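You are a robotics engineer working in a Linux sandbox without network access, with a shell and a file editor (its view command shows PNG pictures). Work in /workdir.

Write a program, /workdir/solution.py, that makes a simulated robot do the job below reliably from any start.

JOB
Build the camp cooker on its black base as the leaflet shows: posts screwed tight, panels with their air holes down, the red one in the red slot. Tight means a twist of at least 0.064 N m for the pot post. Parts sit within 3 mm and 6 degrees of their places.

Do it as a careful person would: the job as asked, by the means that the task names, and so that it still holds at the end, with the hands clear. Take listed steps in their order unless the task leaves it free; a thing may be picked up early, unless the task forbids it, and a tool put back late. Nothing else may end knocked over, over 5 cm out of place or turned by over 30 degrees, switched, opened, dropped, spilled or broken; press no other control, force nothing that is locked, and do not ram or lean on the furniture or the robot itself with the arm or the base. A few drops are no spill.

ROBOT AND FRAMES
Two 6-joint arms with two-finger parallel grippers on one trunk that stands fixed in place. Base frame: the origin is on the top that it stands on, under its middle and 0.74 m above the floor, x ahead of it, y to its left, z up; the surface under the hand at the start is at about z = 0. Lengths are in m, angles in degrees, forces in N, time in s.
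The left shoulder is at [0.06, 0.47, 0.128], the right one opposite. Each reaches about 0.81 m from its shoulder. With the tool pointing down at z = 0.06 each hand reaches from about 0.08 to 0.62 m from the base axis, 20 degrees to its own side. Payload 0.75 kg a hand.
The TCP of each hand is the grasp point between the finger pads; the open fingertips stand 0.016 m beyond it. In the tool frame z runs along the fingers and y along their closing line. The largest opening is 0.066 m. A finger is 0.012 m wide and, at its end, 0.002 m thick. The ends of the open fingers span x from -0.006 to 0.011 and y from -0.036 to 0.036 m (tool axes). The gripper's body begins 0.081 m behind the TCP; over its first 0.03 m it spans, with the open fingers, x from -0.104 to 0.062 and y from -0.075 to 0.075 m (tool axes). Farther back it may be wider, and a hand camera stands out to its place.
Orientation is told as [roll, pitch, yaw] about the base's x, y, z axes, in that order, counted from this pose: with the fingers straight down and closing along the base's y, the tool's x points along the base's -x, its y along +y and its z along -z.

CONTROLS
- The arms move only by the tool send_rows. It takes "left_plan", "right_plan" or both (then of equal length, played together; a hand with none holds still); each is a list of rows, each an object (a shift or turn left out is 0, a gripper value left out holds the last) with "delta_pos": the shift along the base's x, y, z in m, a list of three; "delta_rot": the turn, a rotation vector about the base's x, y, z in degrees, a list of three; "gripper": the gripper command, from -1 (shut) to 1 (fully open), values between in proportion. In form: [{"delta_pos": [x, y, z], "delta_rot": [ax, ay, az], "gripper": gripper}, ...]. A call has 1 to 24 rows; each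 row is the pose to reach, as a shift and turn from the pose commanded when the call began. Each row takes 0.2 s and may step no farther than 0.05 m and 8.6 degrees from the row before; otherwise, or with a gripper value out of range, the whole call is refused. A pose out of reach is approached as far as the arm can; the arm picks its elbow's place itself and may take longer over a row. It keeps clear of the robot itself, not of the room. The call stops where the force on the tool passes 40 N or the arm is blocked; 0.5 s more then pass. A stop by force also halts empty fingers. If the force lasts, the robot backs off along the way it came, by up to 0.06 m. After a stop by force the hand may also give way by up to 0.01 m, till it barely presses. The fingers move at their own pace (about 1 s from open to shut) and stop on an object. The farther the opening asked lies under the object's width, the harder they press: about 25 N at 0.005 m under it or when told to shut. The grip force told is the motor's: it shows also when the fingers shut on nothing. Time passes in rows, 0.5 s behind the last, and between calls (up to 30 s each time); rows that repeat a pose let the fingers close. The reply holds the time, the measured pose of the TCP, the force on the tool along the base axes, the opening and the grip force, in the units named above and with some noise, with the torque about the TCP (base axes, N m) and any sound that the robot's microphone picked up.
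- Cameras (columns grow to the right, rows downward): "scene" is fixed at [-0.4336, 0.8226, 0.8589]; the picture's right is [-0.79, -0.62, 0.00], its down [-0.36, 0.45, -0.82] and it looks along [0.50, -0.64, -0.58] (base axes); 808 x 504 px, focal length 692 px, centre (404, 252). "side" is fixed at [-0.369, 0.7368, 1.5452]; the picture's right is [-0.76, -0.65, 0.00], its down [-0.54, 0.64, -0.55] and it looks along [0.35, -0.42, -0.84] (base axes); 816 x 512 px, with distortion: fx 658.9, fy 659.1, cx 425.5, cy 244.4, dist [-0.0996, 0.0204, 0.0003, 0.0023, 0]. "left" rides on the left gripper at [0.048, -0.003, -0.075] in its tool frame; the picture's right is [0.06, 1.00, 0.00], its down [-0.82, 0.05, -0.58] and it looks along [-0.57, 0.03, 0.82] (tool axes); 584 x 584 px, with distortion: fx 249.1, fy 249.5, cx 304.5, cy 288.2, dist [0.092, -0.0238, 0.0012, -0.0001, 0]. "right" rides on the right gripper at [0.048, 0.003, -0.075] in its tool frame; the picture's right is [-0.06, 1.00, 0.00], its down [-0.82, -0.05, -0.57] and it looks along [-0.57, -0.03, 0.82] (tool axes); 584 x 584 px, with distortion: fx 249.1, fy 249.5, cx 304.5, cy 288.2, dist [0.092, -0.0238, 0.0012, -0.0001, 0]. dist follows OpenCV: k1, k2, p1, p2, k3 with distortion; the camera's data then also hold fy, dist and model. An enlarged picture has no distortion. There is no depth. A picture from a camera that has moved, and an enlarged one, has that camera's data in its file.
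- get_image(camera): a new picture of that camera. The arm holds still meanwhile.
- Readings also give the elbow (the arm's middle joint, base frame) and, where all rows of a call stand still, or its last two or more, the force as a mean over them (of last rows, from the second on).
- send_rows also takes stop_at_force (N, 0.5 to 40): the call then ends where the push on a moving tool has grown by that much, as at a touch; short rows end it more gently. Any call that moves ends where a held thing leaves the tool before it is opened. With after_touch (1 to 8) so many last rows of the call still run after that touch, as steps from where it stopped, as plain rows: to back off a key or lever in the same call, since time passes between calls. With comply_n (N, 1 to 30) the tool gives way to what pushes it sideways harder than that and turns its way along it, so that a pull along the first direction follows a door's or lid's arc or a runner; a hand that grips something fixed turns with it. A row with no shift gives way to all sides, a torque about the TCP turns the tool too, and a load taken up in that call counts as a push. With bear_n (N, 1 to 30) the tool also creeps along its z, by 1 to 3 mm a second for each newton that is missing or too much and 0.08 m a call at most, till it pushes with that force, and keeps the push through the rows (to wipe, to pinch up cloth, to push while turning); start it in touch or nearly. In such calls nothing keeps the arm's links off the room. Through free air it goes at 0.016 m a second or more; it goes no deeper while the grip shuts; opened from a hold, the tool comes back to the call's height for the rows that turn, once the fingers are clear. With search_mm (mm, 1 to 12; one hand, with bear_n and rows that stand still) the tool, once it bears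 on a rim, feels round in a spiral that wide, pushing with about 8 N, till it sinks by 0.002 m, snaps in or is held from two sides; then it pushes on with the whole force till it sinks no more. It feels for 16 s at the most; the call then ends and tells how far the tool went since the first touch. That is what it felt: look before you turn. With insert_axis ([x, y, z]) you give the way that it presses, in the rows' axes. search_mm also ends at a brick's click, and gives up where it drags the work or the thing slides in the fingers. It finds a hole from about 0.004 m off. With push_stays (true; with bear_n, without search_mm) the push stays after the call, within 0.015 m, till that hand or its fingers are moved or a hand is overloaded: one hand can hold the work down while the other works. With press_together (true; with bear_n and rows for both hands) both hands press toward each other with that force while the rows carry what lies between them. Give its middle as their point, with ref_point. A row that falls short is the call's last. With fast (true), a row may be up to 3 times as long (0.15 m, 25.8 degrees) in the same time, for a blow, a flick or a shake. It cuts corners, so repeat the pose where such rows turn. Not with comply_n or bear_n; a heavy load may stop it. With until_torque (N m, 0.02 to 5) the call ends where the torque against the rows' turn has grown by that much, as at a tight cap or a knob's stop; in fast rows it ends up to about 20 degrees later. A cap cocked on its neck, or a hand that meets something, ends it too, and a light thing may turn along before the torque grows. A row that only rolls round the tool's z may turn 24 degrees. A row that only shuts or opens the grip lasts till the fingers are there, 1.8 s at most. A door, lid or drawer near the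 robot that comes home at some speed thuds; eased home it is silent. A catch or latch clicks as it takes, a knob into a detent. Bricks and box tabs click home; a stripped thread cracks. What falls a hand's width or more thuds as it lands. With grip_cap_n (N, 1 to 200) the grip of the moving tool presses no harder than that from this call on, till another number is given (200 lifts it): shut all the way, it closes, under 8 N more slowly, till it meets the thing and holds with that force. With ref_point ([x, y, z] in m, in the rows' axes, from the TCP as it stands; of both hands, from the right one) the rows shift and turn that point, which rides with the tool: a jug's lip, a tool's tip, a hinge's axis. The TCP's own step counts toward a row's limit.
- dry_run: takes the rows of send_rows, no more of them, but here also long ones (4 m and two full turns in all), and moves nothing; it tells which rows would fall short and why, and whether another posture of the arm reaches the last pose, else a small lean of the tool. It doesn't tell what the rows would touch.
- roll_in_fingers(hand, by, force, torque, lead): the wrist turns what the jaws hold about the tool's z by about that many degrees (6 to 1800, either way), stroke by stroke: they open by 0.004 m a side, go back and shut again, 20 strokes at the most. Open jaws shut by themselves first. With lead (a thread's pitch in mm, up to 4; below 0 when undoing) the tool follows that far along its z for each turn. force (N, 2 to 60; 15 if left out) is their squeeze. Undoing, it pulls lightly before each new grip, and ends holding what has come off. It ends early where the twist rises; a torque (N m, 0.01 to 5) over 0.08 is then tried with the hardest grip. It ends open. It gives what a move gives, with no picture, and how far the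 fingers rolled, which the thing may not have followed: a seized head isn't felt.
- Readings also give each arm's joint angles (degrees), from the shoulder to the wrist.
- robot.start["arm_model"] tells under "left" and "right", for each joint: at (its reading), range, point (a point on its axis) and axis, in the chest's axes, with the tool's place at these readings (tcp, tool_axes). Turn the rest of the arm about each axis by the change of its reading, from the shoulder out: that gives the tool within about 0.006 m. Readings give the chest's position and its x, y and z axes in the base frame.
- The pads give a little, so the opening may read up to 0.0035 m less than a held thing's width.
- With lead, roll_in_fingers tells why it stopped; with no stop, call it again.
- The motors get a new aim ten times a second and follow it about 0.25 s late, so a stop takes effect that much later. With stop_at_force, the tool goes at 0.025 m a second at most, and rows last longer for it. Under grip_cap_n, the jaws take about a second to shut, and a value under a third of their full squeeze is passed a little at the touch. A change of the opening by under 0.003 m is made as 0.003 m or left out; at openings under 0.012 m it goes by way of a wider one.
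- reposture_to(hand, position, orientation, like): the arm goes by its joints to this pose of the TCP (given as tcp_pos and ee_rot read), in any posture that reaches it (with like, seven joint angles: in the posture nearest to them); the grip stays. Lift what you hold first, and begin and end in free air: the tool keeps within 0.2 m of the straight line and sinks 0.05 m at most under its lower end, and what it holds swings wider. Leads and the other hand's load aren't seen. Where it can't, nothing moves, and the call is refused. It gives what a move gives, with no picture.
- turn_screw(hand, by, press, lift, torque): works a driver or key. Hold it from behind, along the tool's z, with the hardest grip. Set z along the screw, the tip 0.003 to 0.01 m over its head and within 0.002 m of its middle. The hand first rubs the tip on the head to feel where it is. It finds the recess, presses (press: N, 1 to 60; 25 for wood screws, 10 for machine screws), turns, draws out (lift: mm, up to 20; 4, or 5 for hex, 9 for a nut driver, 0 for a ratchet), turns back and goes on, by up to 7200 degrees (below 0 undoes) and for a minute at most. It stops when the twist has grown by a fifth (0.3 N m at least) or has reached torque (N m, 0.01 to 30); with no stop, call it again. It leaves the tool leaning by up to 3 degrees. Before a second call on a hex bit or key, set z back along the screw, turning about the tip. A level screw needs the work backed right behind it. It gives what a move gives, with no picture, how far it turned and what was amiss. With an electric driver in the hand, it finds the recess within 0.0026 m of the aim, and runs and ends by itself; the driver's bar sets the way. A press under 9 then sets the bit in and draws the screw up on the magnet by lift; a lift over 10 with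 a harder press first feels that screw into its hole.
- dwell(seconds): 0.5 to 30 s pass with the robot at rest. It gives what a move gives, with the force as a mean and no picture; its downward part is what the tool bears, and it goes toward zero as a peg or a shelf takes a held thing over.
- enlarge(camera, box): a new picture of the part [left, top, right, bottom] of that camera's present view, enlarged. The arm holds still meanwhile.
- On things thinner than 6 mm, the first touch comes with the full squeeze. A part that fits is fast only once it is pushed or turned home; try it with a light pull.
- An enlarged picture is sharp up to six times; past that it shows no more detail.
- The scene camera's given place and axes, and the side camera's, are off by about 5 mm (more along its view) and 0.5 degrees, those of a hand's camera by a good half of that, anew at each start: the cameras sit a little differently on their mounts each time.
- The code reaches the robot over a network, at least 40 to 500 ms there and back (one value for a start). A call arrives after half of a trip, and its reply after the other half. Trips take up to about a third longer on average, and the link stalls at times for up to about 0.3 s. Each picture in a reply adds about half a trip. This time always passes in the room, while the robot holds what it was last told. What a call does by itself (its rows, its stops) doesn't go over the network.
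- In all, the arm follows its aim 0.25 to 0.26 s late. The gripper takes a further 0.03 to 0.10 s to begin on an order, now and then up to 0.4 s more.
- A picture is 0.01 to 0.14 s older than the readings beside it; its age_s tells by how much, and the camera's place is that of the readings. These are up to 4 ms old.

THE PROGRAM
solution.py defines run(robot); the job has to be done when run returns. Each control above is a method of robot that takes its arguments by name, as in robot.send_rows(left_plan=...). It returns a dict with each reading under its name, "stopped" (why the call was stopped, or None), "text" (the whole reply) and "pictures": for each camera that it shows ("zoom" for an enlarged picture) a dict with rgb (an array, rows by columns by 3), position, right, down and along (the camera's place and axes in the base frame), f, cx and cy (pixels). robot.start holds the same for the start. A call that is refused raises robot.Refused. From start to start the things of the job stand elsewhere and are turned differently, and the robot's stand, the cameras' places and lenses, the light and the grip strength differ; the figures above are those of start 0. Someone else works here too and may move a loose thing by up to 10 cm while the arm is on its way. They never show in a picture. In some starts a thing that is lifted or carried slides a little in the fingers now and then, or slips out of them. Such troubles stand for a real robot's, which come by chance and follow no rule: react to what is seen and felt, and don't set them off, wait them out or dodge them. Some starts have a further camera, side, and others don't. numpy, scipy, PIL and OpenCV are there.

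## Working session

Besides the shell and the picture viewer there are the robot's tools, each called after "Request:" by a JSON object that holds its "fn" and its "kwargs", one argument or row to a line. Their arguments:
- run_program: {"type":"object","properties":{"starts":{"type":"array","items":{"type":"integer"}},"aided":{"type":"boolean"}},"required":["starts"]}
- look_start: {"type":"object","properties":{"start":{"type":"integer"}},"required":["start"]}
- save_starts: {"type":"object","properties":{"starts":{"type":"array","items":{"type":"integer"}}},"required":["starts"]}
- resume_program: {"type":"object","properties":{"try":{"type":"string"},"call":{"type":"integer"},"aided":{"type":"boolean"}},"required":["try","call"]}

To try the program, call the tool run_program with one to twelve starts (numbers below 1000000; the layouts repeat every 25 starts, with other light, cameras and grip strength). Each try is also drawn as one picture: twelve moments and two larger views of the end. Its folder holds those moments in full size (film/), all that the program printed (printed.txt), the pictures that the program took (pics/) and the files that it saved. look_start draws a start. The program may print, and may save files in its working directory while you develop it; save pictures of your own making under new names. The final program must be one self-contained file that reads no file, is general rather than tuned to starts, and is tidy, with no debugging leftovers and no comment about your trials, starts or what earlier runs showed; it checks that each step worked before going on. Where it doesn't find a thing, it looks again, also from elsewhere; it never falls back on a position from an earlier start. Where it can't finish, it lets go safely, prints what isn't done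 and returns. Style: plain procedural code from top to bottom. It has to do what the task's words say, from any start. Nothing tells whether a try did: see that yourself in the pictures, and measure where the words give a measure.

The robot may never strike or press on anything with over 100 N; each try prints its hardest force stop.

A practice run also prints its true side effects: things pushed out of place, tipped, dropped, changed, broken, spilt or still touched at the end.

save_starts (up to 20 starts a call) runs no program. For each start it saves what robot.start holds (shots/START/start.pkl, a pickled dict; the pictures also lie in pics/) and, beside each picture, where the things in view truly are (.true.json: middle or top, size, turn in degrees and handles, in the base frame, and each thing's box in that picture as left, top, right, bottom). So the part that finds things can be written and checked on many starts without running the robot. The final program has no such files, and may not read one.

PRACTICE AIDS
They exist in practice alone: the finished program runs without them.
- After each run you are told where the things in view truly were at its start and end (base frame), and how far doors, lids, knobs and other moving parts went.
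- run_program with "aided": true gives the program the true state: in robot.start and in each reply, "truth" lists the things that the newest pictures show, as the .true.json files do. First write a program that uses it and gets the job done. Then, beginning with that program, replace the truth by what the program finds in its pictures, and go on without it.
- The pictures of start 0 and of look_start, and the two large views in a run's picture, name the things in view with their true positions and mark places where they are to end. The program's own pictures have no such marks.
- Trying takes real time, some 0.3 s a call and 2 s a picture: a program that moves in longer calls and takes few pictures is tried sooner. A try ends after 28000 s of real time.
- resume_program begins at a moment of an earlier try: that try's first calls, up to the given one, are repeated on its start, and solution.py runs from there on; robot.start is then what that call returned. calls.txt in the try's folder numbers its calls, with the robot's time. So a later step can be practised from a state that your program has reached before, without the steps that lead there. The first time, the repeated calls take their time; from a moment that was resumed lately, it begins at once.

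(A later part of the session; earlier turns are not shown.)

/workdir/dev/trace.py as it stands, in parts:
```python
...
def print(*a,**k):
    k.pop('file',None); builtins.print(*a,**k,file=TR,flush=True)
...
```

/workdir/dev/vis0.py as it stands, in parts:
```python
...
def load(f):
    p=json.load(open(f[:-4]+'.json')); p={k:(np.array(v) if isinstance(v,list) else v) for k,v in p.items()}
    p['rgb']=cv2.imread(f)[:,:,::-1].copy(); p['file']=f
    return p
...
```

```bash
cd /workdir; python3 - <<'E'
import pickle,numpy as np
d=pickle.load(open('/workdir/runs/037_start209/log.pkl','rb'))
prev=None
for l in d['log']:
    if 773<=l['n']<=900 and l['r'].get('truth'):
        T={t['name']:t for t in l['r']['truth']}
        s=[(k[-3:],T[k]['centre'],T[k]['yaw'],T[k]['tilt']) for k in ('blue brew pot','blue brew lid','cooker base') if k in T]
        if s!=prev: print(l['n'],l['name'],s)
        prev=s
E
n=$(grep -n "^== lid" runs/037_start209/trace.txt | head -1 | cut -d: -f1); sed -n "$n,\$p" runs/037_start209/trace.txt | grep -v "^  File\|^    [a-z^~]\|fit[0-9]" | sed -n 14,60p | cut -c1-150
```

```text
773 enlarge [('pot', [0.335, -0.07, 0.128], -91.0, 0), ('lid', [0.24, 0.328, 0.024], -169.0, 0), ('ase', [0.335, -0.057, 0.02], -90.0, 0)]
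774 send_rows [('pot', [0.335, -0.07, 0.128], -91.0, 0), ('lid', [0.24, 0.328, 0.024], -169.0, 0)]
783 send_rows [('pot', [0.328, -0.082, 0.134], -92.0, 9), ('lid', [0.239, 0.327, 0.024], -167.0, 0)]
784 send_rows [('pot', [0.328, -0.082, 0.134], -92.0, 9), ('lid', [0.238, 0.328, 0.053], -167.0, 0)]
786 send_rows [('pot', [0.328, -0.082, 0.134], -92.0, 9), ('lid', [0.336, -0.042, 0.198], -109.0, 2), ('ase', [0.335, -0.057, 0.02], -90.0, 0)]
787 send_rows [('pot', [0.328, -0.082, 0.134], -92.0, 9), ('lid', [0.339, -0.052, 0.198], -107.0, 0), ('ase', [0.335, -0.057, 0.02], -90.0, 0)]
790 send_rows [('pot', [0.328, -0.082, 0.134], -92.0, 9), ('lid', [0.334, -0.057, 0.184], -107.0, 0), ('ase', [0.335, -0.057, 0.02], -90.0, 0)]
791 send_rows [('pot', [0.328, -0.082, 0.134], -92.0, 9), ('lid', [0.334, -0.056, 0.182], -107.0, 0), ('ase', [0.335, -0.057, 0.02], -90.0, 0)]
792 send_rows [('pot', [0.328, -0.082, 0.134], -92.0, 9), ('lid', [0.335, -0.056, 0.185], -107.0, 0), ('ase', [0.335, -0.057, 0.02], -90.0, 0)]
793 send_rows [('pot', [0.328, -0.082, 0.134], -92.0, 9), ('lid', [0.336, -0.057, 0.179], -107.0, 1), ('ase', [0.335, -0.057, 0.02], -90.0, 0)]
795 send_rows [('pot', [0.328, -0.082, 0.134], -92.0, 9), ('lid', [0.335, -0.056, 0.19], -108.0, 0), ('ase', [0.335, -0.057, 0.02], -90.0, 0)]
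798 send_rows [('pot', [0.328, -0.082, 0.134], -92.0, 9), ('lid', [0.335, -0.056, 0.188], -107.0, 0), ('ase', [0.335, -0.057, 0.02], -90.0, 0)]
799 send_rows [('pot', [0.328, -0.082, 0.134], -92.0, 9), ('lid', [0.334, -0.057, 0.186], -108.0, 0), ('ase', [0.335, -0.057, 0.02], -90.0, 0)]
800 send_rows [('pot', [0.328, -0.082, 0.134], -92.0, 9), ('lid', [0.333, -0.056, 0.183], -108.0, 0), ('ase', [0.335, -0.057, 0.02], -90.0, 0)]
801 send_rows [('pot', [0.328, -0.082, 0.134], -92.0, 9), ('lid', [0.334, -0.057, 0.178], -107.0, 1), ('ase', [0.335, -0.057, 0.02], -90.0, 0)]
803 send_rows [('pot', [0.327, -0.081, 0.134], -92.0, 9), ('lid', [0.334, -0.056, 0.188], -107.0, 0), ('ase', [0.335, -0.057, 0.02], -90.0, 0)]
806 send_rows [('pot', [0.327, -0.081, 0.134], -92.0, 9), ('lid', [0.334, -0.056, 0.186], -107.0, 0), ('ase', [0.335, -0.057, 0.02], -90.0, 0)]
807 send_rows [('pot', [0.329, -0.082, 0.134], -92.0, 8), ('lid', [0.336, -0.059, 0.179], -107.0, 2), ('ase', [0.335, -0.057, 0.02], -90.0, 0)]
809 send_rows [('pot', [0.328, -0.081, 0.134], -92.0, 9), ('lid', [0.335, -0.059, 0.185], -107.0, 0), ('ase', [0.335, -0.057, 0.02], -90.0, 0)]
812 send_rows [('pot', [0.328, -0.081, 0.134], -92.0, 9), ('lid', [0.336, -0.055, 0.184], -107.0, 0), ('ase', [0.335, -0.057, 0.02], -90.0, 0)]
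813 send_rows [('pot', [0.328, -0.082, 0.134], -92.0, 9), ('lid', [0.336, -0.055, 0.179], -107.0, 1), ('ase', [0.335, -0.057, 0.02], -90.0, 0)]
815 send_rows [('pot', [0.328, -0.081, 0.134], -92.0, 9), ('lid', [0.334, -0.054, 0.188], -107.0, 0), ('ase', [0.335, -0.057, 0.02], -90.0, 0)]
818 send_rows [('pot', [0.328, -0.081, 0.134], -92.0, 9), ('lid', [0.334, -0.056, 0.186], -107.0, 0), ('ase', [0.335, -0.057, 0.02], -90.0, 0)]
819 send_rows [('pot', [0.328, -0.082, 0.134], -92.0, 9), ('lid', [0.335, -0.059, 0.179], -107.0, 0), ('ase', [0.335, -0.057, 0.02], -90.0, 0)]
821 send_rows [('pot', [0.328, -0.082, 0.134], -92.0, 9), ('lid', [0.334, -0.057, 0.185], -107.0, 0), ('ase', [0.335, -0.057, 0.02], -90.0, 0)]
824 send_rows [('pot', [0.328, -0.082, 0.134], -92.0, 9), ('lid', [0.336, -0.057, 0.187], -107.0, 0), ('ase', [0.335, -0.057, 0.02], -90.0, 0)]
825 send_rows [('pot', [0.328, -0.082, 0.134], -92.0, 9), ('lid', [0.336, -0.056, 0.185], -107.0, 0), ('ase', [0.335, -0.057, 0.02], -90.0, 0)]
826 send_rows [('pot', [0.329, -0.083, 0.134], -92.0, 8), ('lid', [0.337, -0.06, 0.179], -107.0, 1), ('ase', [0.335, -0.057, 0.02], -90.0, 0)]
828 send_rows [('pot', [0.328, -0.082, 0.134], -92.0, 9), ('lid', [0.337, -0.058, 0.188], -107.0, 0), ('ase', [0.335, -0.057, 0.02], -90.0, 0)]
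831 send_rows [('pot', [0.328, -0.082, 0.134], -92.0, 9), ('lid', [0.335, -0.055, 0.184], -107.0, 0), ('ase', [0.335, -0.057, 0.02], -90.0, 0)]
832 send_rows [('pot', [0.328, -0.082, 0.134], -92.0, 9), ('lid', [0.334, -0.056, 0.179], -107.0, 1), ('ase', [0.335, -0.057, 0.02], -90.0, 0)]
834 send_rows [('pot', [0.328, -0.082, 0.134], -92.0, 9), ('lid', [0.334, -0.055, 0.188], -107.0, 0), ('ase', [0.335, -0.057, 0.02], -90.0, 0)]
837 send_rows [('pot', [0.328, -0.082, 0.134], -92.0, 9), ('lid', [0.333, -0.057, 0.186], -107.0, 0), ('ase', [0.335, -0.057, 0.02], -90.0, 0)]
838 send_rows [('pot', [0.328, -0.082, 0.134], -92.0, 9), ('lid', [0.334, -0.058, 0.183], -107.0, 0), ('ase', [0.335, -0.057, 0.02], -90.0, 0)]
839 send_rows [('pot', [0.328, -0.082, 0.134], -92.0, 8), ('lid', [0.335, -0.06, 0.179], -107.0, 3), ('ase', [0.335, -0.057, 0.02], -90.0, 0)]
841 send_rows [('pot', [0.328, -0.082, 0.134], -92.0, 9), ('lid', [0.335, -0.058, 0.189], -107.0, 1), ('ase', [0.335, -0.057, 0.02], -90.0, 0)]
844 send_rows [('pot', [0.328, -0.082, 0.134], -92.0, 9), ('lid', [0.337, -0.055, 0.186], -107.0, 0), ('ase', [0.335, -0.057, 0.02], -90.0, 0)]
845 send_rows [('pot', [0.328, -0.082, 0.134], -92.0, 9), ('lid', [0.337, -0.056, 0.179], -107.0, 1), ('ase', [0.335, -0.057, 0.02], -90.0, 0)]
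847 send_rows [('pot', [0.328, -0.082, 0.134], -92.0, 9), ('lid', [0.336, -0.056, 0.188], -108.0, 0), ('ase', [0.335, -0.057, 0.02], -90.0, 0)]
850 send_rows [('pot', [0.328, -0.082, 0.134], -92.0, 9), ('lid', [0.332, -0.057, 0.184], -107.0, 0), ('ase', [0.335, -0.057, 0.02], -90.0, 0)]
851 send_rows [('pot', [0.328, -0.082, 0.134], -92.0, 9), ('lid', [0.333, -0.057, 0.18], -107.0, 1), ('ase', [0.335, -0.057, 0.02], -90.0, 0)]
853 send_rows [('pot', [0.328, -0.082, 0.134], -92.0, 9), ('lid', [0.333, -0.055, 0.188], -107.0, 0), ('ase', [0.335, -0.057, 0.02], -90.0, 0)]
856 send_rows [('pot', [0.328, -0.082, 0.134], -92.0, 9), ('lid', [0.336, -0.057, 0.186], -107.0, 0), ('ase', [0.335, -0.057, 0.02], -90.0, 0)]
857 send_rows [('pot', [0.329, -0.082, 0.134], -93.0, 8), ('lid', [0.337, -0.06, 0.179], -107.0, 1), ('ase', [0.335, -0.057, 0.02], -90.0, 0)]
859 send_rows [('pot', [0.328, -0.081, 0.134], -93.0, 9), ('lid', [0.335, -0.058, 0.187], -107.0, 0), ('ase', [0.335, -0.057, 0.02], -90.0, 0)]
862 send_rows [('pot', [0.328, -0.081, 0.134], -93.0, 9), ('lid', [0.336, -0.055, 0.184], -107.0, 0), ('ase', [0.335, -0.057, 0.02], -90.0, 0)]
863 send_rows [('pot', [0.328, -0.082, 0.134], -93.0, 9), ('lid', [0.337, -0.055, 0.179], -107.0, 1), ('ase', [0.335, -0.057, 0.02], -90.0, 0)]
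865 send_rows [('pot', [0.328, -0.081, 0.134], -93.0, 9), ('lid', [0.335, -0.054, 0.189], -107.0, 0), ('ase', [0.335, -0.057, 0.02], -90.0, 0)]
868 send_rows [('pot', [0.328, -0.081, 0.134], -93.0, 9), ('lid', [0.333, -0.058, 0.186], -107.0, 0), ('ase', [0.335, -0.057, 0.02], -90.0, 0)]
869 send_rows [('pot', [0.328, -0.082, 0.135], -93.0, 7), ('lid', [0.332, -0.06, 0.18], -107.0, 2), ('ase', [0.335, -0.057, 0.02], -90.0, 0)]
871 send_rows [('pot', [0.328, -0.081, 0.134], -93.0, 9), ('lid', [0.331, -0.057, 0.187], -107.0, 0), ('ase', [0.335, -0.057, 0.02], -90.0, 0)]
873 enlarge [('pot', [0.328, -0.081, 0.134], -93.0, 9), ('lid', [0.332, -0.057, 0.187], -107.0, 0), ('ase', [0.335, -0.057, 0.02], -90.0, 0)]
874 send_rows [('pot', [0.328, -0.081, 0.134], -93.0, 9), ('lid', [0.337, -0.057, 0.185], -107.0, 0), ('ase', [0.335, -0.057, 0.02], -90.0, 0)]
875 send_rows [('pot', [0.329, -0.082, 0.134], -93.0, 8), ('lid', [0.338, -0.058, 0.18], -107.0, 0), ('ase', [0.335, -0.057, 0.02], -90.0, 0)]
877 send_rows [('pot', [0.328, -0.081, 0.134], -92.0, 9), ('lid', [0.337, -0.057, 0.186], -107.0, 0), ('ase', [0.335, -0.057, 0.02], -90.0, 0)]
880 send_rows [('pot', [0.328, -0.081, 0.134], -92.0, 9), ('lid', [0.334, -0.055, 0.184], -107.0, 0), ('ase', [0.335, -0.057, 0.02], -90.0, 0)]
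881 send_rows [('pot', [0.328, -0.081, 0.134], -92.0, 9), ('lid', [0.333, -0.057, 0.179], -107.0, 1), ('ase', [0.335, -0.057, 0.02], -90.0, 0)]
883 send_rows [('pot', [0.328, -0.081, 0.134], -93.0, 9), ('lid', [0.333, -0.055, 0.189], -107.0, 0), ('ase', [0.335, -0.057, 0.02], -90.0, 0)]
885 enlarge [('pot', [0.328, -0.081, 0.134], -93.0, 9), ('lid', [0.333, -0.056, 0.189], -107.0, 0), ('ase', [0.335, -0.057, 0.02], -90.0, 0)]
886 send_rows [('pot', [0.328, -0.081, 0.134], -93.0, 9), ('lid', [0.334, -0.058, 0.186], -107.0, 0), ('ase', [0.335, -0.057, 0.02], -90.0, 0)]
887 send_rows [('pot', [0.328, -0.082, 0.134], -93.0, 8), ('lid', [0.334, -0.061, 0.18], -107.0, 2), ('ase', [0.335, -0.057, 0.02], -90.0, 0)]
889 send_rows [('pot', [0.328, -0.081, 0.134], -93.0, 9), ('lid', [0.334, -0.059, 0.187], -107.0, 0), ('ase', [0.335, -0.057, 0.02], -90.0, 0)]
890 send_rows [('pot', [0.328, -0.081, 0.134], -93.0, 9), ('lid', [0.243, 0.327, 0.141], -167.0, 1)]
891 send_rows [('pot', [0.328, -0.081, 0.134], -93.0, 9), ('lid', [0.242, 0.328, 0.054], -167.0, 1)]
892 send_rows [('pot', [0.328, -0.081, 0.134], -93.0, 9), ('lid', [0.24, 0.326, 0.056], -167.0, 1)]
893 send_rows [('pot', [0.328, -0.081, 0.134], -93.0, 9), ('lid', [0.239, 0.326, 0.053], -167.0, 1)]
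894 send_rows [('pot', [0.328, -0.081, 0.134], -93.0, 9), ('lid', [0.239, 0.327, 0.055], -167.0, 1)]
895 send_rows [('pot', [0.328, -0.081, 0.134], -93.0, 9), ('lid', [0.24, 0.327, 0.024], -167.0, 0)]
896 send_rows [('pot', [0.328, -0.081, 0.134], -93.0, 9), ('lid', [0.246, 0.323, 0.024], -168.0, 0)]
897 send_rows [('pot', [0.328, -0.081, 0.134], -93.0, 9), ('lid', [0.245, 0.323, 0.024], -168.0, 0)]
   off_seat beside 1.8 above 7.3 tilt 1.0
   creep  c795 t1289 off [0.7 -0.3 2.2 -0.4 -0.2 -0.2] z 206.2 F [-1.5 4.3 -0.9]
   creep  c798 t1291 off [1.3 0.0 2.6 -0.1 -0.1 0.2] z 203.8 F [1.1 -0.3 0.9]
   settle c800 t1293 off [-0.8 0.4 -1.9 0.2 0.2 -0.1] z 199.3 F [0.6 0.2 -0.1]
   off_seat beside 0.8 above 11.1 tilt 0.3
   creep  c801 t1295 off [-0.2 -0.6 8.2 -0.7 -0.2 0.0] z 194.3 F [1.6 -3.5 5.0]
   off_seat beside 0.7 above 6.2 tilt 0.8
   off_seat beside 0.7 above 6.3 tilt 0.9
   creep  c803 t1297 off [-0.5 0.4 0.0 -0.1 -0.1 0.1] z 204.1 F [-2.5 4.6 -2.5]
   creep  c806 t1299 off [-0.6 0.9 1.5 -0.2 0.1 0.0] z 202.5 F [-1.6 1.9 -1.1]
   settle c806 t1299 off [-0.6 0.8 1.5 -0.2 0.1 0.0] z 202.5 F [-1.6 1.9 -1.1]
   off_seat beside 0.5 above 14.5 tilt 0.2
   creep  c807 t1301 off [1.5 -2.5 9.0 -0.9 -0.5 -0.0] z 195.0 F [0.8 -0.6 7.8]
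   off_seat beside 3.8 above 7.0 tilt 1.1
   off_seat beside 2.9 above 7.0 tilt 1.5
   creep  c809 t1303 off [0.8 -1.4 -2.7 0.3 0.2 -0.0] z 201.1 F [2.5 -4.7 1.4]
   creep  c812 t1306 off [1.0 -0.1 -0.5 0.2 0.2 0.0] z 200.3 F [2.6 -6.2 1.1]
   settle c812 t1306 off [0.9 -0.0 -0.5 0.2 0.2 0.0] z 200.3 F [2.6 -6.2 1.1]
   off_seat beside 1.7 above 12.5 tilt 0.3
   creep  c813 t1307 off [0.3 0.5 9.3 -0.8 -0.7 0.1] z 195.1 F [2.1 -2.4 4.1]
   off_seat beside 1.5 above 7.3 tilt 1.1
   off_seat beside 1.8 above 7.2 tilt 1.1
   creep  c815 t1309 off [-1.0 1.8 0.6 -0.2 -0.2 0.2] z 204.4 F [-2.1 3.4 -2.5]
   creep  c818 t1311 off [-0.2 0.2 1.1 -0.1 -0.0 0.0] z 202.0 F [-2.0 2.5 -1.5]
   settle c818 t1311 off [-0.2 0.2 1.1 -0.1 -0.0 0.0] z 202.0 F [-2.0 2.5 -1.5]
   off_seat beside 1.4 above 14.1 tilt 0.1
   creep  c819 t1313 off [1.7 -2.8 8.7 -0.8 -0.6 -0.1] z 194.6 F [1.2 0.2 7.6]
   off_seat beside 3.2 above 6.8 tilt 1.0
   off_seat beside 2.6 above 6.9 tilt 0.3
   creep  c821 t1315 off [0.7 -0.5 -3.0 0.5 0.2 -0.1] z 200.9 F [1.4 -0.2 -1.8]
   creep  c824 t1317 off [-0.3 0.4 2.6 -0.3 -0.0 -0.1] z 203.3 F [0.6 -1.3 -0.4]
   settle c825 t1318 off [0.6 0.9 -0.0 0.0 0.1 -0.0] z 200.7 F [-1.6 2.1 -0.9]
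   off_seat beside 1.8 above 13.0 tilt 0.1
   creep  c826 t1320 off [1.5 -2.4 9.9 -1.1 -0.6 0.1] z 195.5 F [2.5 -3.7 4.7]
   off_seat beside 4.3 above 7.9 tilt 1.3
   off_seat beside 4.0 above 7.7 tilt 1.2
   creep  c828 t1322 off [1.1 -0.8 -0.2 -0.0 -0.2 0.1] z 203.5 F [-1.2 4.4 -2.5]
   creep  c831 t1324 off [0.5 -0.6 -1.2 -0.1 -0.2 0.1] z 199.5 F [2.3 -3.2 1.0]
   settle c831 t1324 off [0.5 -0.6 -1.2 -0.1 -0.2 0.1] z 199.5 F [2.3 -3.2 1.0]
   off_seat beside 1.0 above 11.8 tilt 0.2
   creep  c832 t1326 off [-0.0 -1.4 8.8 -0.9 -0.3 -0.0] z 194.4 F [1.4 -3.2 4.3]
   off_seat beside 0.4 above 6.8 tilt 1.0
   off_seat beside 0.2 above 6.9 tilt 1.0
   creep  c834 t1328 off [0.1 0.1 -0.0 0.2 0.1 0.1] z 203.6 F [-2.0 3.5 -1.4]
   creep  c837 t1330 off [-1.3 0.6 1.4 0.3 0.1 0.0] z 202.0 F [-2.0 3.9 -1.8]
   settle c838 t1331 off [0.2 -0.2 -2.1 -0.0 0.0 0.0] z 198.6 F [0.2 -2.0 0.3]
   off_seat beside 1.8 above 10.9 tilt 0.0
```

```bash
cd /workdir; cat tmp/jolt.py; for r in 032 033 034 037; do python3 tmp/jolt.py $r; done 2>&1 | cut -c1-230 | head -60
```

```text
import pickle,glob,sys,numpy as np
for f in sorted(sum([glob.glob(f'/workdir/runs/{r}_start*/log.pkl') for r in sys.argv[1:]],[])):
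    d=pickle.load(open(f,'rb')); prev={}
    b=[x for x in d['start']['truth'] if x['name']=='cooker base'][0]['centre']
    hands={}
    for e in d['log']:
        r=e['r']
        for h in ('left','right'):
            if h+'_tcp_pos' in r: hands[h]=np.array(r[h+'_tcp_pos'])
        T=r.get('truth') or []
        cur={}
        for t in T:
            c=np.array(t['centre'])
            if np.hypot(*(c-b)[:2])<0.095 and t['foot_top_z'][0]>0.015:
                key=t['name']
                if 'panel' in key or 'post' in key: key+=str(int(round(np.degrees(np.arctan2(c[1]-b[1],c[0]-b[0]))/60))*60%360)
                cur[key]=(c,t['yaw'],t['tilt'],e['n'],min(np.linalg.norm(p-b) for p in hands.values()) if hands else 0)
        for k,v in cur.items():
            if k in prev and prev[k][3]==e['n']-1 and min(v[4],prev[k][4])>0.25 and e['name']=='send_rows':
                dp=(v[0]-prev[k][0])*1e3; dy=(v[1]-prev[k][1]+90)%180-90
                if abs(dp).max()>1.5 or abs(dy)>1.5 or abs(v[2]-prev[k][2])>1.5:
                    print(f.split('/')[-2],e['n'],list(e['args']),k,dp.round(),dy,prev[k][2],v[2])
        prev.update(cur)
032_start106 753 ['left_plan', 'grip_cap_n'] tall windscreen panel300 [ 2. -4. -1.] -1.0 0 6
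033_start129 516 ['left_plan', 'grip_cap_n'] tall windscreen panel60 [ 3.  4. -1.] 0.0 0 6
033_start133 409 ['left_plan', 'grip_cap_n'] tall windscreen panel300 [ 2. -4. -1.] -1.0 0 6
033_start133 480 ['left_plan', 'grip_cap_n'] tall windscreen panel0 [ 5.  0. -1.] -1.0 0 6
033_start135 537 ['left_plan', 'grip_cap_n'] tall windscreen panel0 [ 4.  0. -1.] -1.0 0 6
033_start135 580 ['left_plan', 'grip_cap_n'] tall windscreen panel60 [ 3.  4. -1.] -1.0 0 6
033_start136 503 ['left_plan', 'grip_cap_n'] tall windscreen panel240 [ 3.  3. -1.] 0.0 0 6
033_start137 538 ['left_plan', 'grip_cap_n'] tall windscreen panel0 [ 4.  0. -1.] -1.0 0 6
033_start137 703 ['right_plan', 'grip_cap_n'] tall windscreen panel0 [ 4.  0. -1.] -1.0 0 6
034_start141 531 ['left_plan', 'grip_cap_n'] tall windscreen panel240 [ 2.  4. -1.] -1.0 0 6
034_start142 429 ['left_plan', 'grip_cap_n'] tall windscreen panel300 [ 2. -4. -1.] -1.0 0 6
034_start142 675 ['right_plan', 'grip_cap_n'] tall windscreen panel300 [ 2. -4. -1.] -1.0 0 6
034_start144 403 ['left_plan', 'grip_cap_n'] tall windscreen panel300 [ 2. -3. -1.] -1.0 0 6
034_start147 571 ['left_plan', 'grip_cap_n'] tall windscreen panel240 [ 2.  4. -1.] -1.0 0 6
034_start147 637 ['left_plan', 'grip_cap_n'] tall windscreen panel0 [ 4.  0. -1.] -1.0 0 6
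034_start149 505 ['left_plan', 'grip_cap_n'] tall windscreen panel240 [ 2.  4. -1.] 0.0 0 6
034_start149 591 ['left_plan', 'grip_cap_n'] tall windscreen panel60 [ 2.  3. -1.] 0.0 0 6
034_start149 778 ['left_plan', 'grip_cap_n'] blue brew pot [-3. -3.  0.] -8.0 0 0
037_start203 428 ['left_plan', 'grip_cap_n'] tall windscreen panel300 [ 2. -4. -1.] -1.0 0 6
037_start203 462 ['left_plan', 'grip_cap_n'] tall windscreen panel240 [ 2.  3. -1.] -1.0 0 6
037_start204 541 ['left_plan', 'grip_cap_n'] tall windscreen panel240 [ 2.  4. -1.] -1.0 0 6
037_start204 639 ['left_plan', 'grip_cap_n'] tall windscreen panel60 [ 2.  4. -1.] -1.0 0 6
037_start209 439 ['left_plan', 'grip_cap_n'] tall windscreen panel300 [ 3. -4. -1.] 0.0 0 6
037_start209 783 ['left_plan', 'grip_cap_n'] blue brew pot [ -7. -12.   6.] -1.0 0 9
037_start209 3896 ['left_plan'] blue brew pot [ 2. -1. -1.] -1.0 7 7
037_start213 671 ['left_plan', 'grip_cap_n'] tall windscreen panel60 [ 2.  3. -1.] -1.0 0 6
037_start216 604 ['left_plan', 'grip_cap_n'] tall windscreen panel60 [ 2.  4. -1.] -1.0 0 6
037_start224 451 ['left_plan', 'grip_cap_n'] tall windscreen panel300 [ 2. -3. -1.] -1.0 0 6
037_start224 488 ['left_plan', 'grip_cap_n'] tall windscreen panel240 [ 2.  4. -1.] -1.0 0 6
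037_start224 528 ['left_plan', 'grip_cap_n'] tall windscreen panel0 [ 4.  0. -1.] -1.0 0 6
```

```bash
cd /workdir; n=$(grep -n "^== tall panel at -60" runs/037_start205/trace.txt | head -1 | cut -d: -f1); sed -n "$n,\$p" runs/037_start205/trace.txt | grep -v "^  File\|^    [a-z^~]" | head -80 | cut -c1-170;  python3 - <<'E'
import pickle,numpy as np
d=pickle.load(open('/workdir/runs/037_start205/log.pkl','rb'))
prev=None;k=0
for l in d['log']:
    if l['r'].get('truth'):
        s=sorted([(t['centre'],t['yaw'],t['tilt']) for t in l['r']['truth'] if 'tall' in t['name']])
        if len(s)==5:
            if prev is None: print(l['n'],s)
            elif s!=prev and k<40: print(l['n'],l['name'],[x for x in s if x not in prev]); k+=1
            prev=s
E
```

```text
== tall panel at -60 degrees c384 t740
 take tall panel c384 t740 left cost 4.2 at [395.9 205.8 9.0] grip [0.0 0.0 77.0] lean 20
   grip   c386 t747 22 -> 23.6 0.1N
      fit200 c388 v[128] tall panel share 0.95 n 75 at [396.39 199.84   9.28] tilt 6.4 d [ 0.48 -6.01  0.28 -6.43 -0.13 -0.1 ]
   creep  c389 t754 off [0.3 -2.1 1.0 -0.1 -0.0 0.1] z 97.4 F [0.5 -0.6 0.8]
   settle c391 t756 off [-0.0 -0.2 0.0 -0.1 0.4 -0.4] z 96.5 F [1.9 -2.5 -0.4]
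   grip   c392 t758 0 -> 1.0 32.6N
   creep  c393 t760 off [-2.4 0.9 -2.5 0.3 0.5 0.1] z 124.4 F [0.0 0.7 -1.8]
      fit201 c394 v[129] tall panel share 0.78 n 69 at [392.43 204.03  37.27] tilt 0.5 d [-0.66  0.11  0.58 -0.02 -0.11  0.08]
      fit202 c394 v[129] tall panel share 0.95 n 84 at [392.47 203.99  37.36] tilt 0.1 d [-0.61  0.07  0.67 -0.04 -0.59  0.08]
 put c394 t760 [-39.0 -67.5 10.0]
      fit203 c396 v[130] base share 0.90 n 149 at [333.17  -0.44   8.79] tilt 0.1 d [ 0.29 -0.02 -0.13 -0.08 -0.07  0.06]
      fit204 c397 v[131] tall panel share 0.90 n 79 at [298.69 -68.22  49.37] tilt 0.9 d [ 1.05 -0.53 -0.63 -0.21 -0.43 -0.07]
      fit205 c397 v[131] tall panel share 0.90 n 79 at [298.7  -68.22  49.35] tilt 0.9 d [ 1.06 -0.54 -0.65 -0.21 -0.43 -0.06]
      fit206 c397 v[131] tall panel share 0.90 n 79 at [298.71 -68.22  49.34] tilt 0.9 d [ 1.07 -0.54 -0.66 -0.21 -0.43 -0.07]
   creep  c398 t769 off [1.1 0.4 0.5 0.1 -0.1 -0.1] z 124.2 F [1.0 -0.9 0.5]
   settle c400 t771 off [-1.8 1.9 -1.5 0.5 0.5 -0.1] z 122.2 F [-1.8 5.5 -1.7]
   creep  c401 t773 off [-0.0 -0.0 -0.5 0.1 -0.1 -0.2] z 111.1 F [1.2 -3.2 1.2]
   off_seat beside 0.1 above 4.5 tilt 0.1
   creep  c402 t774 off [0.2 -1.2 1.8 -0.4 -0.3 -0.3] z 106.5 F [-0.6 -1.7 8.5]
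   off_seat beside 1.8 above -0.2 tilt 0.5
      fit207 c403 v[132] tall panel share 0.97 n 78 at [294.49 -68.84  19.09] tilt 0.4 d [-0.79  1.23  0.52  0.78  0.28  0.09]
   off_seat beside 0.6 above 0.3 tilt 0.4
 release c403 t774
   creep  c404 t776 off [0.3 -0.1 -0.7 -0.0 -0.0 -0.0] z 106.8 F [0.3 0.0 0.5]
   grip   c405 t778 14 -> 13.8 0.1N
   creep  c406 t780 off [-0.7 0.8 -3.1 0.1 -0.1 -0.4] z 133.7 F [-0.7 0.1 -0.8]
      fit208 c407 v[133] base share 0.73 n 141 at [333.16  -0.53   9.01] tilt 0.1 d [ 0.24  0.07 -0.2  -0.05 -0.08  0.02]
      fit209 c408 v[134] tall panel share 0.96 n 76 at [295.03 -68.91  19.22] tilt 4.6 d [ 0.43 -0.59  0.21 -4.01  2.21 -0.02]
   off_seat beside 0.7 above 0.2 tilt 4.6
 seated True c408 t780
   TRUTH tall panel [2.0 2.5 -0.5] yaw -30.0 tilt 5 base [0.335, -0.005, 0.02] -90.0 panels [5]
   off_seat beside 77.4 above 0.2 tilt 4.6
 take tall panel c408 t780 right cost 18.6 at [295.0 -68.9 19.2] grip [0.0 0.0 77.0] lean 0
   grip   c410 t788 22 -> 22.1 0.1N
      fit210 c413 v[135] tall panel share 0.96 n 85 at [295.81 -68.91  19.27] tilt 4.6 d [ 0.79  0.    0.05 -0.03  0.02  0.06]
   creep  c414 t799 off [-0.3 0.6 0.4 -0.4 0.0 0.2] z 106.5 F [2.0 2.4 0.0]
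   settle c414 t799 off [-0.3 0.6 0.4 -0.4 0.0 0.2] z 106.5 F [2.0 2.4 0.0]
   grip   c415 t800 0 -> 1.0 33.2N
   [416 send_rows] stopped in row 7 (right hand): the held thing left the tool; the commanded pose is now the measured one []
a part slipped out of the right hand
 RECOVER tall panel c416 t803 Lost('a part slipped out of the right hand') open 0.0
   grip   c417 t804 16 -> 16.0 0.2N
      fit211 c421 v[136] base share 0.86 n 221 at [333.33  -0.75   9.05] tilt 0.0 d [-0.03 -0.05  0.21 -0.01 -0.01 -0.03]
      fit212 c422 v[137] tall panel share 0.52 n 52 at [293.04 -66.42  48.2 ] tilt 6.5 d [-4.09  1.22  0.04  6.32 -3.39 -0.22]
      fit213 c422 v[137] tall panel share 0.58 n 58 at [292.63 -71.15  48.23] tilt 5.7 d [-4.5  -3.52  0.07 -4.37  2.46 -0.38]
      fit214 c422 v[137] tall panel share 0.52 n 52 at [293.59 -65.4   48.2 ] tilt 7.3 d [-3.54  2.23  0.04  7.   -3.84  0.91]
      fit215 c425 v[138] base share 0.83 n 211 at [333.42  -0.82   8.81] tilt 0.0 d [-0.19 -0.28  0.04 -0.01  0.04  0.18]
      fit216 c426 v[137, 139] tall panel share 0.67 n 119 at [295.68 -66.54  23.04] tilt 4.2 d [ -2.5   -4.45 -15.71  -4.54   2.67   0.43]
      fit217 c426 v[137, 139] tall panel share 0.67 n 119 at [300.56 -58.43  22.74] tilt 2.2 d [  0.85   0.98 -15.06  -0.92   0.39   0.03]
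      fit218 c426 v[137, 139] tall panel share 0.38 n 76 at [298.25 -62.01  46.38] tilt 1.3 d [-0.15  0.08  2.14  0.45  0.13 -0.45]
 look_for tall panel c426 t823 [297.1 -67.6 48.2]
   grip   c427 t826 66 -> 66.0 0.0N
      fit219 c433 v[142, 140, 141] tall panel share 0.45 n 66 at [392.12 230.33  14.53] tilt 4.9 d [ 1.26  1.02  2.05 -0.89 -2.96 -3.23]
   examine tall panel True 0.15 [392.1 230.3 14.5]
      fit220 c433 v[142, 140, 141] tall panel share 0.68 n 119 at [397.38 396.69   8.22] tilt 14.6 d [ 0.5  -0.53 -0.94  0.36  1.28 -0.08]
   examine tall panel True 0.53 [397.4 396.7 8.2]
      fit221 c433 v[142, 140, 141] tall panel share 0.38 n 56 at [390.83 226.35  14.31] tilt 1.4 d [-0.65  4.2   2.43  0.33 -2.51 -1.28]
   examine tall panel True 0.17 [390.8 226.4 14.3]
      fit222 c433 v[140, 142, 141] tall panel share 0.46 n 60 at [395.01 114.2    7.83] tilt 3.9 d [-3.61  1.74  1.25 -0.51  1.68 -2.49]
   examine tall panel True 0.00 [395.0 114.2 7.8]
      fit223 c433 v[140, 141, 142] tall panel share 0.37 n 74 at [446.99 -87.04   6.05] tilt 8.9 d [ 0.12 -0.67 -1.96  0.59  0.52 -0.5 ]
   examine tall panel False 0.09 [447.0 -87.0 6.0]
      fit224 c433 v[140, 141, 142] tall panel share 0.38 n 78 at [ 428.71 -106.38    7.22] tilt 6.4 d [ 0.04 -3.8  -1.18 -3.53  0.75  0.48]
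   examine tall panel False 0.03 [428.7 -106.4 7.2]
      fit225 c433 v[142, 141, 140] tall panel share 0.21 n 37 at [161.19  44.98  10.32] tilt 10.4 d [-1.24  1.44 -0.14  1.31 -0.77  0.65]
   examine tall panel False 0.02 [161.2 45.0 10.3]
      fit226 c433 v[142, 141, 140] tall panel share 0.29 n 78 at [182.56   9.42  11.95] tilt 16.2 d [-2.5   8.98 -0.43  5.06  1.94 -3.66]
   examine tall panel False 0.09 [182.6 9.4 11.9]
      fit227 c433 v[142, 141] tall panel share 0.00 n 0 at [115.65  27.79   8.98] tilt 13.2 d [ 0.  0. -0.  0.  0.  0.]
   examine tall panel False 0.01 [115.7 27.8 9.0]
      fit228 c433 v[140, 141, 142] tall panel share 0.42 n 108 at [455.99 -94.97   3.92] tilt 8.7 d [-9.21  1.51 -1.24  1.83  6.63  0.08]
   examine tall panel False 0.05 [456.0 -95.0 3.9]
   found [397.1 418.1 9.0] tilt 0
 take tall panel c433 t839 left cost 5.3 at [397.1 418.1 9.0] grip [0.0 0.0 77.0] lean 20
   grip   c435 t848 22 -> 21.8 0.1N
      fit229 c437 v[143] tall panel share 0.30 n 24 at [386.97 422.18   8.99] tilt 3.8 d [-10.12   4.13  -0.01   3.76   0.15   0.3 ]
      fit230 c437 v[143] tall panel share 0.28 n 22 at [386.96 422.15   9.  ] tilt 3.7 d [-10.13   4.1    0.     3.73   0.15   0.31]
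      fit231 c437 v[143] tall panel share 0.33 n 26 at [387.33 420.37   8.99] tilt 2.2 d [-9.76  2.32 -0.01  2.17  0.09  0.76]
the tall panel is not where it was
1 [([0.4, 0.198, 0.052], 0.0, 3), ([0.4, 0.243, 0.052], 0.0, 3), ([0.4, 0.288, 0.052], 0.0, 3), ([0.4, 0.333, 0.052], 0.0, 3), ([0.4, 0.378, 0.052], 0.0, 3)]
84 send_rows [([0.4, 0.198, 0.052], 0.0, 4), ([0.4, 0.333, 0.052], 0.0, 4), ([0.4, 0.378, 0.052], 0.0, 4)]
85 send_rows [([0.4, 0.243, 0.052], 0.0, 4), ([0.4, 0.288, 0.052], 0.0, 4)]
94 send_rows [([0.4, 0.378, 0.051], 0.0, 4)]
95 send_rows [([0.4, 0.198, 0.051], 0.0, 4), ([0.4, 0.243, 0.051], 0.0, 4), ([0.4, 0.288, 0.051], 0.0, 4), ([0.4, 0.333, 0.051], 0.0, 4)]
146 send_rows [([0.4, 0.198, 0.051], 0.0, 5), ([0.4, 0.243, 0.051], 0.0, 5), ([0.4, 0.288, 0.051], 0.0, 5), ([0.4, 0.333, 0.051], 0.0, 5), ([0.4, 0.378, 0.051], 0.0, 5)]
148 send_rows [([0.4, 0.199, 0.051], 0.0, 5), ([0.4, 0.244, 0.051], 0.0, 5), ([0.4, 0.289, 0.051], 0.0, 5), ([0.4, 0.334, 0.051], 0.0, 5), ([0.4, 0.379, 0.051], 0.0, 5)]
152 send_rows [([0.4, 0.199, 0.051], 0.0, 6), ([0.4, 0.244, 0.051], 0.0, 6), ([0.4, 0.289, 0.051], 0.0, 6), ([0.4, 0.334, 0.051], 0.0, 6), ([0.4, 0.379, 0.051], 0.0, 6)]
392 send_rows [([0.399, 0.197, 0.052], 0.0, 2)]
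393 send_rows [([0.396, 0.199, 0.079], 0.0, 0)]
395 send_rows [([0.299, -0.073, 0.093], -30.0, 1)]
396 enlarge [([0.299, -0.072, 0.092], -30.0, 1)]
398 send_rows [([0.296, -0.072, 0.079], -30.0, 0)]
399 send_rows [([0.294, -0.072, 0.075], -30.0, 1)]
400 send_rows [([0.294, -0.071, 0.077], -30.0, 1)]
401 send_rows [([0.295, -0.072, 0.066], -30.0, 0)]
402 send_rows [([0.296, -0.074, 0.062], -30.0, 0)]
405 send_rows [([0.298, -0.071, 0.061], -30.0, 4)]
406 send_rows [([0.298, -0.07, 0.061], -30.0, 5)]
415 send_rows [([0.297, -0.072, 0.062], -30.0, 2)]
416 send_rows [([0.297, -0.069, 0.061], -30.0, 6)]
495 send_rows [([0.4, 0.242, 0.052], 0.0, 2)]
496 send_rows [([0.398, 0.242, 0.083], -1.0, 1)]
498 send_rows [([0.301, -0.073, 0.125], -29.0, 1)]
499 send_rows [([0.301, -0.075, 0.095], -29.0, 0)]
502 send_rows [([0.292, -0.072, 0.076], -30.0, 1), ([0.298, -0.068, 0.061], -30.0, 8)]
503 send_rows [([0.293, -0.072, 0.077], -30.0, 0)]
504 send_rows [([0.296, -0.074, 0.079], -30.0, 0)]
505 send_rows [([0.296, -0.075, 0.072], -30.0, 0)]
508 send_rows [([0.294, -0.072, 0.076], -30.0, 1)]
510 enlarge [([0.294, -0.072, 0.079], -30.0, 1), ([0.298, -0.069, 0.061], -30.0, 7)]
511 send_rows [([0.295, -0.074, 0.081], -30.0, 0), ([0.297, -0.069, 0.061], -30.0, 6)]
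512 send_rows [([0.296, -0.074, 0.072], -30.0, 0), ([0.298, -0.068, 0.061], -30.0, 8)]
513 send_rows [([0.296, -0.075, 0.072], -30.0, 0)]
515 send_rows [([0.296, -0.073, 0.077], -30.0, 0)]
516 enlarge [([0.296, -0.073, 0.078], -30.0, 0)]
518 send_rows [([0.297, -0.069, 0.061], -30.0, 6), ([0.298, -0.075, 0.08], -30.0, 1)]
519 send_rows [([0.298, -0.074, 0.08], -30.0, 1), ([0.298, -0.068, 0.061], -30.0, 8)]
520 send_rows [([0.295, -0.073, 0.08], -30.0, 0)]
521 send_rows [([0.296, -0.074, 0.072], -31.0, 1)]
522 enlarge [([0.296, -0.075, 0.072], -31.0, 1)]
```

```bash
cd /workdir; cat > tmp/slipouts.py <<'E'
import pickle,glob,sys,numpy as np
tot=0
for f in sorted(sum([glob.glob(f'/workdir/runs/{r}_start*/log.pkl') for r in sys.argv[1:]],[])):
    d=pickle.load(open(f,'rb')); L=d['log']; tot+=1
    for i,e in enumerate(L):
        r=e['r']
        if r.get('stopped') and 'left the tool' in r['stopped']:
            h='left' if 'left_plan' in e['args'] else 'right'; p=np.array(r[h+'_tcp_pos'])
            near=lambda T: sorted(T or [],key=lambda t:np.linalg.norm(np.array(t['centre'])-p))[:1]
            j=i-1
            while j>0 and not L[j]['args'].get('grip_cap_n'): j-=1
            b=[t for t in L[i-1]['r'].get('truth') or [] if t['name']!='cooker base']; q=np.array(L[i-1]['r'][h+'_tcp_pos'])
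            b=sorted(b,key=lambda t:np.linalg.norm((np.array(t['centre'])-q)[:2]))[:1]
            after=[t for t in L[min(i+2,len(L)-1)]['r'].get('truth') or [] if b and t['name']==b[0]['name']]
            print(f.split('/')[-2],e['n'],'calls since grip',i-j,r['stopped'][:30],'tcp',q.round(3),'->',p.round(3),[(t['name'],t['centre'],t['tilt']) for t in b],'=>',[(t['centre'],t['yaw'],t['tilt']) for t in near(after)])
print(tot)
E
python3 tmp/slipouts.py 02? 03? | cut -c1-260
```

```text
021_start0 55 calls since grip 1 stopped in row 8 (left hand):  tcp [0.26  0.084 0.072] -> [0.259 0.086 0.101] [] => []Traceback (most recent call last):
  File "/workdir/tmp/slipouts.py", line 12, in <module>
    b=[t for t in L[i-1]['r'].get('truth') or [] if t['name']!='cooker base']; q=np.array(L[i-1]['r'][h+'_tcp_pos'])
                                                                                          ~~~~~~~~~~~^^^^^^^^^^^^^^
KeyError: 'left_tcp_pos'
```

```bash
cd /workdir; sed -i "s/q=np.array(L\[i-1\]\['r'\]\[h+'_tcp_pos'\])/q=np.array([x['r'][h+'_tcp_pos'] for x in L[:i] if h+'_tcp_pos' in x['r']][-1])/" tmp/slipouts.py; python3 tmp/slipouts.py '02?' '03?' | cut -c1-270; cat tmp/slides.py; python3 tmp/slides.py 032 033 034 037 2>&1 | cut -c1-200 | head -50
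```

```text
021_start0 55 calls since grip 1 stopped in row 8 (left hand):  tcp [0.26  0.084 0.072] -> [0.259 0.086 0.101] [] => []
031_start101 174 calls since grip 6 stopped in row 3 (left hand):  tcp [0.373 0.009 0.105] -> [0.372 0.009 0.106] [('tall windscreen panel', [0.372, 0.009, 0.061], 6)] => [([0.376, 0.016, 0.061], -30.0, 6)]
031_start101 335 calls since grip 10 stopped in row 3 (left hand):  tcp [0.292 0.007 0.106] -> [0.292 0.007 0.107] [('tall windscreen panel', [0.293, 0.016, 0.061], 6)] => [([0.296, 0.012, 0.062], -149.0, 1)]
031_start102 174 calls since grip 7 stopped in row 3 (left hand):  tcp [0.377 0.014 0.106] -> [0.376 0.014 0.106] [('tall windscreen panel', [0.371, 0.009, 0.061], 6)] => [([0.373, 0.013, 0.062], -29.0, 0)]
031_start102 264 calls since grip 7 stopped in row 2 (left hand):  tcp [0.377 0.014 0.106] -> [0.378 0.012 0.107] [('tall windscreen panel', [0.375, 0.017, 0.061], 6)] => [([0.375, 0.017, 0.061], -30.0, 6)]
031_start104 500 calls since grip 10 stopped in row 3 (left hand):  tcp [ 0.412 -0.006  0.104] -> [ 0.411 -0.006  0.104] [('tall windscreen panel', [0.409, -0.005, 0.061], 6)] => [([0.417, -0.005, 0.061], -90.0, 6)]
034_start141 532 calls since grip 1 stopped in row 7 (left hand):  tcp [0.396 0.234 0.099] -> [0.397 0.239 0.129] [('tall windscreen panel', [0.399, 0.237, 0.052], 3)] => [([0.407, 0.264, 0.046], 0.0, 32)]
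037_start203 463 calls since grip 1 stopped in row 8 (left hand):  tcp [0.396 0.234 0.097] -> [0.394 0.234 0.127] [('tall windscreen panel', [0.4, 0.236, 0.052], 1)] => [([0.4, 0.235, 0.052], 0.0, 0)]
037_start205 416 calls since grip 1 stopped in row 7 (right hand): tcp [ 0.296 -0.071  0.107] -> [ 0.297 -0.072  0.136] [('tall windscreen panel', [0.297, -0.072, 0.062], 2)] => [([0.297, -0.069, 0.061], -30.0, 6)]
74
import pickle,glob,sys,numpy as np
from numpy.linalg import inv
from scipy.spatial.transform import Rotation
for f in sorted(sum([glob.glob(f'/workdir/runs/{r}_start*/log.pkl') for r in sys.argv[1:]],[])):
    d=pickle.load(open(f,'rb')); prev=None
    for e in d['log']:
        r=e['r']
        if e['name']!='send_rows' or not r.get('truth'): continue
        h=[k[:-5] for k in e['args'] if k.endswith('_plan')][0]
        if r[h+'_finger_force']<5: prev=None; continue
        R=Rotation.from_euler('xyz',r[h+'_ee_rot'],degrees=True).as_matrix(); p=np.array(r[h+'_tcp_pos'])
        T=[t for t in r['truth'] if t['name']!='cooker base']
        if prev is None:
            t=min(T,key=lambda t:np.linalg.norm((np.array(t['centre'])-p)*[1,1,0.3])+0.03*(t['name']=='pot post')*(r[h+'_gripper_width']<0.01)); name=t['name']
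        else:
            name=prev[0]; T=[t for t in T if t['name']==name]
            if not T: continue
            t=min(T,key=lambda t:np.linalg.norm(np.array(t['centre'])-p-R@prev[1]))
        rel=R.T@(np.array(t['centre'])-p)
        if prev is not None and 0.005<np.linalg.norm(rel-prev[1])<0.03 and np.linalg.norm(p-prev[2])<0.06 and t['foot_top_z'][0]>0.03: print(f.split('/')[-2],e['n'],name,((rel-prev[1])*1e3).round(),prev[3],t['tilt'],r[h+'_contact_force'],(p-prev[2]).round(3))
        prev=(name,rel,p,t['tilt'])
033_start126 674 pot ring [  2.  -0. -29.] 0 0 [-3.2, -3.8, -3.5] [-0.    -0.001  0.029]
033_start126 676 pot ring [-1.  3. -6.] 0 0 [-3.4, -4.5, -2.8] [0.004 0.    0.006]
033_start126 679 pot ring [-2.  1. 11.] 0 0 [1.6, 3.9, 0.4] [ 0.002  0.001 -0.011]
033_start126 681 pot ring [-0.  1. 11.] 0 0 [1.9, 5.2, 0.2] [ 0.    -0.    -0.011]
033_start126 682 pot ring [-1.  1. 13.] 0 0 [1.9, 3.8, 0.0] [ 0.     0.    -0.013]
034_start143 417 tall windscreen panel [-2.  1. -5.] 2 0 [0.0, -0.1, -1.0] [0.002 0.005 0.03 ]
034_start143 605 tall windscreen panel [ 1.  2. -9.] 4 0 [0.1, -0.1, -1.4] [-0.     0.003  0.03 ]
034_start144 115 pot post [ 1.  0. -9.] 1 0 [-0.4, -1.2, -2.9] [-0.002  0.001  0.031]
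```

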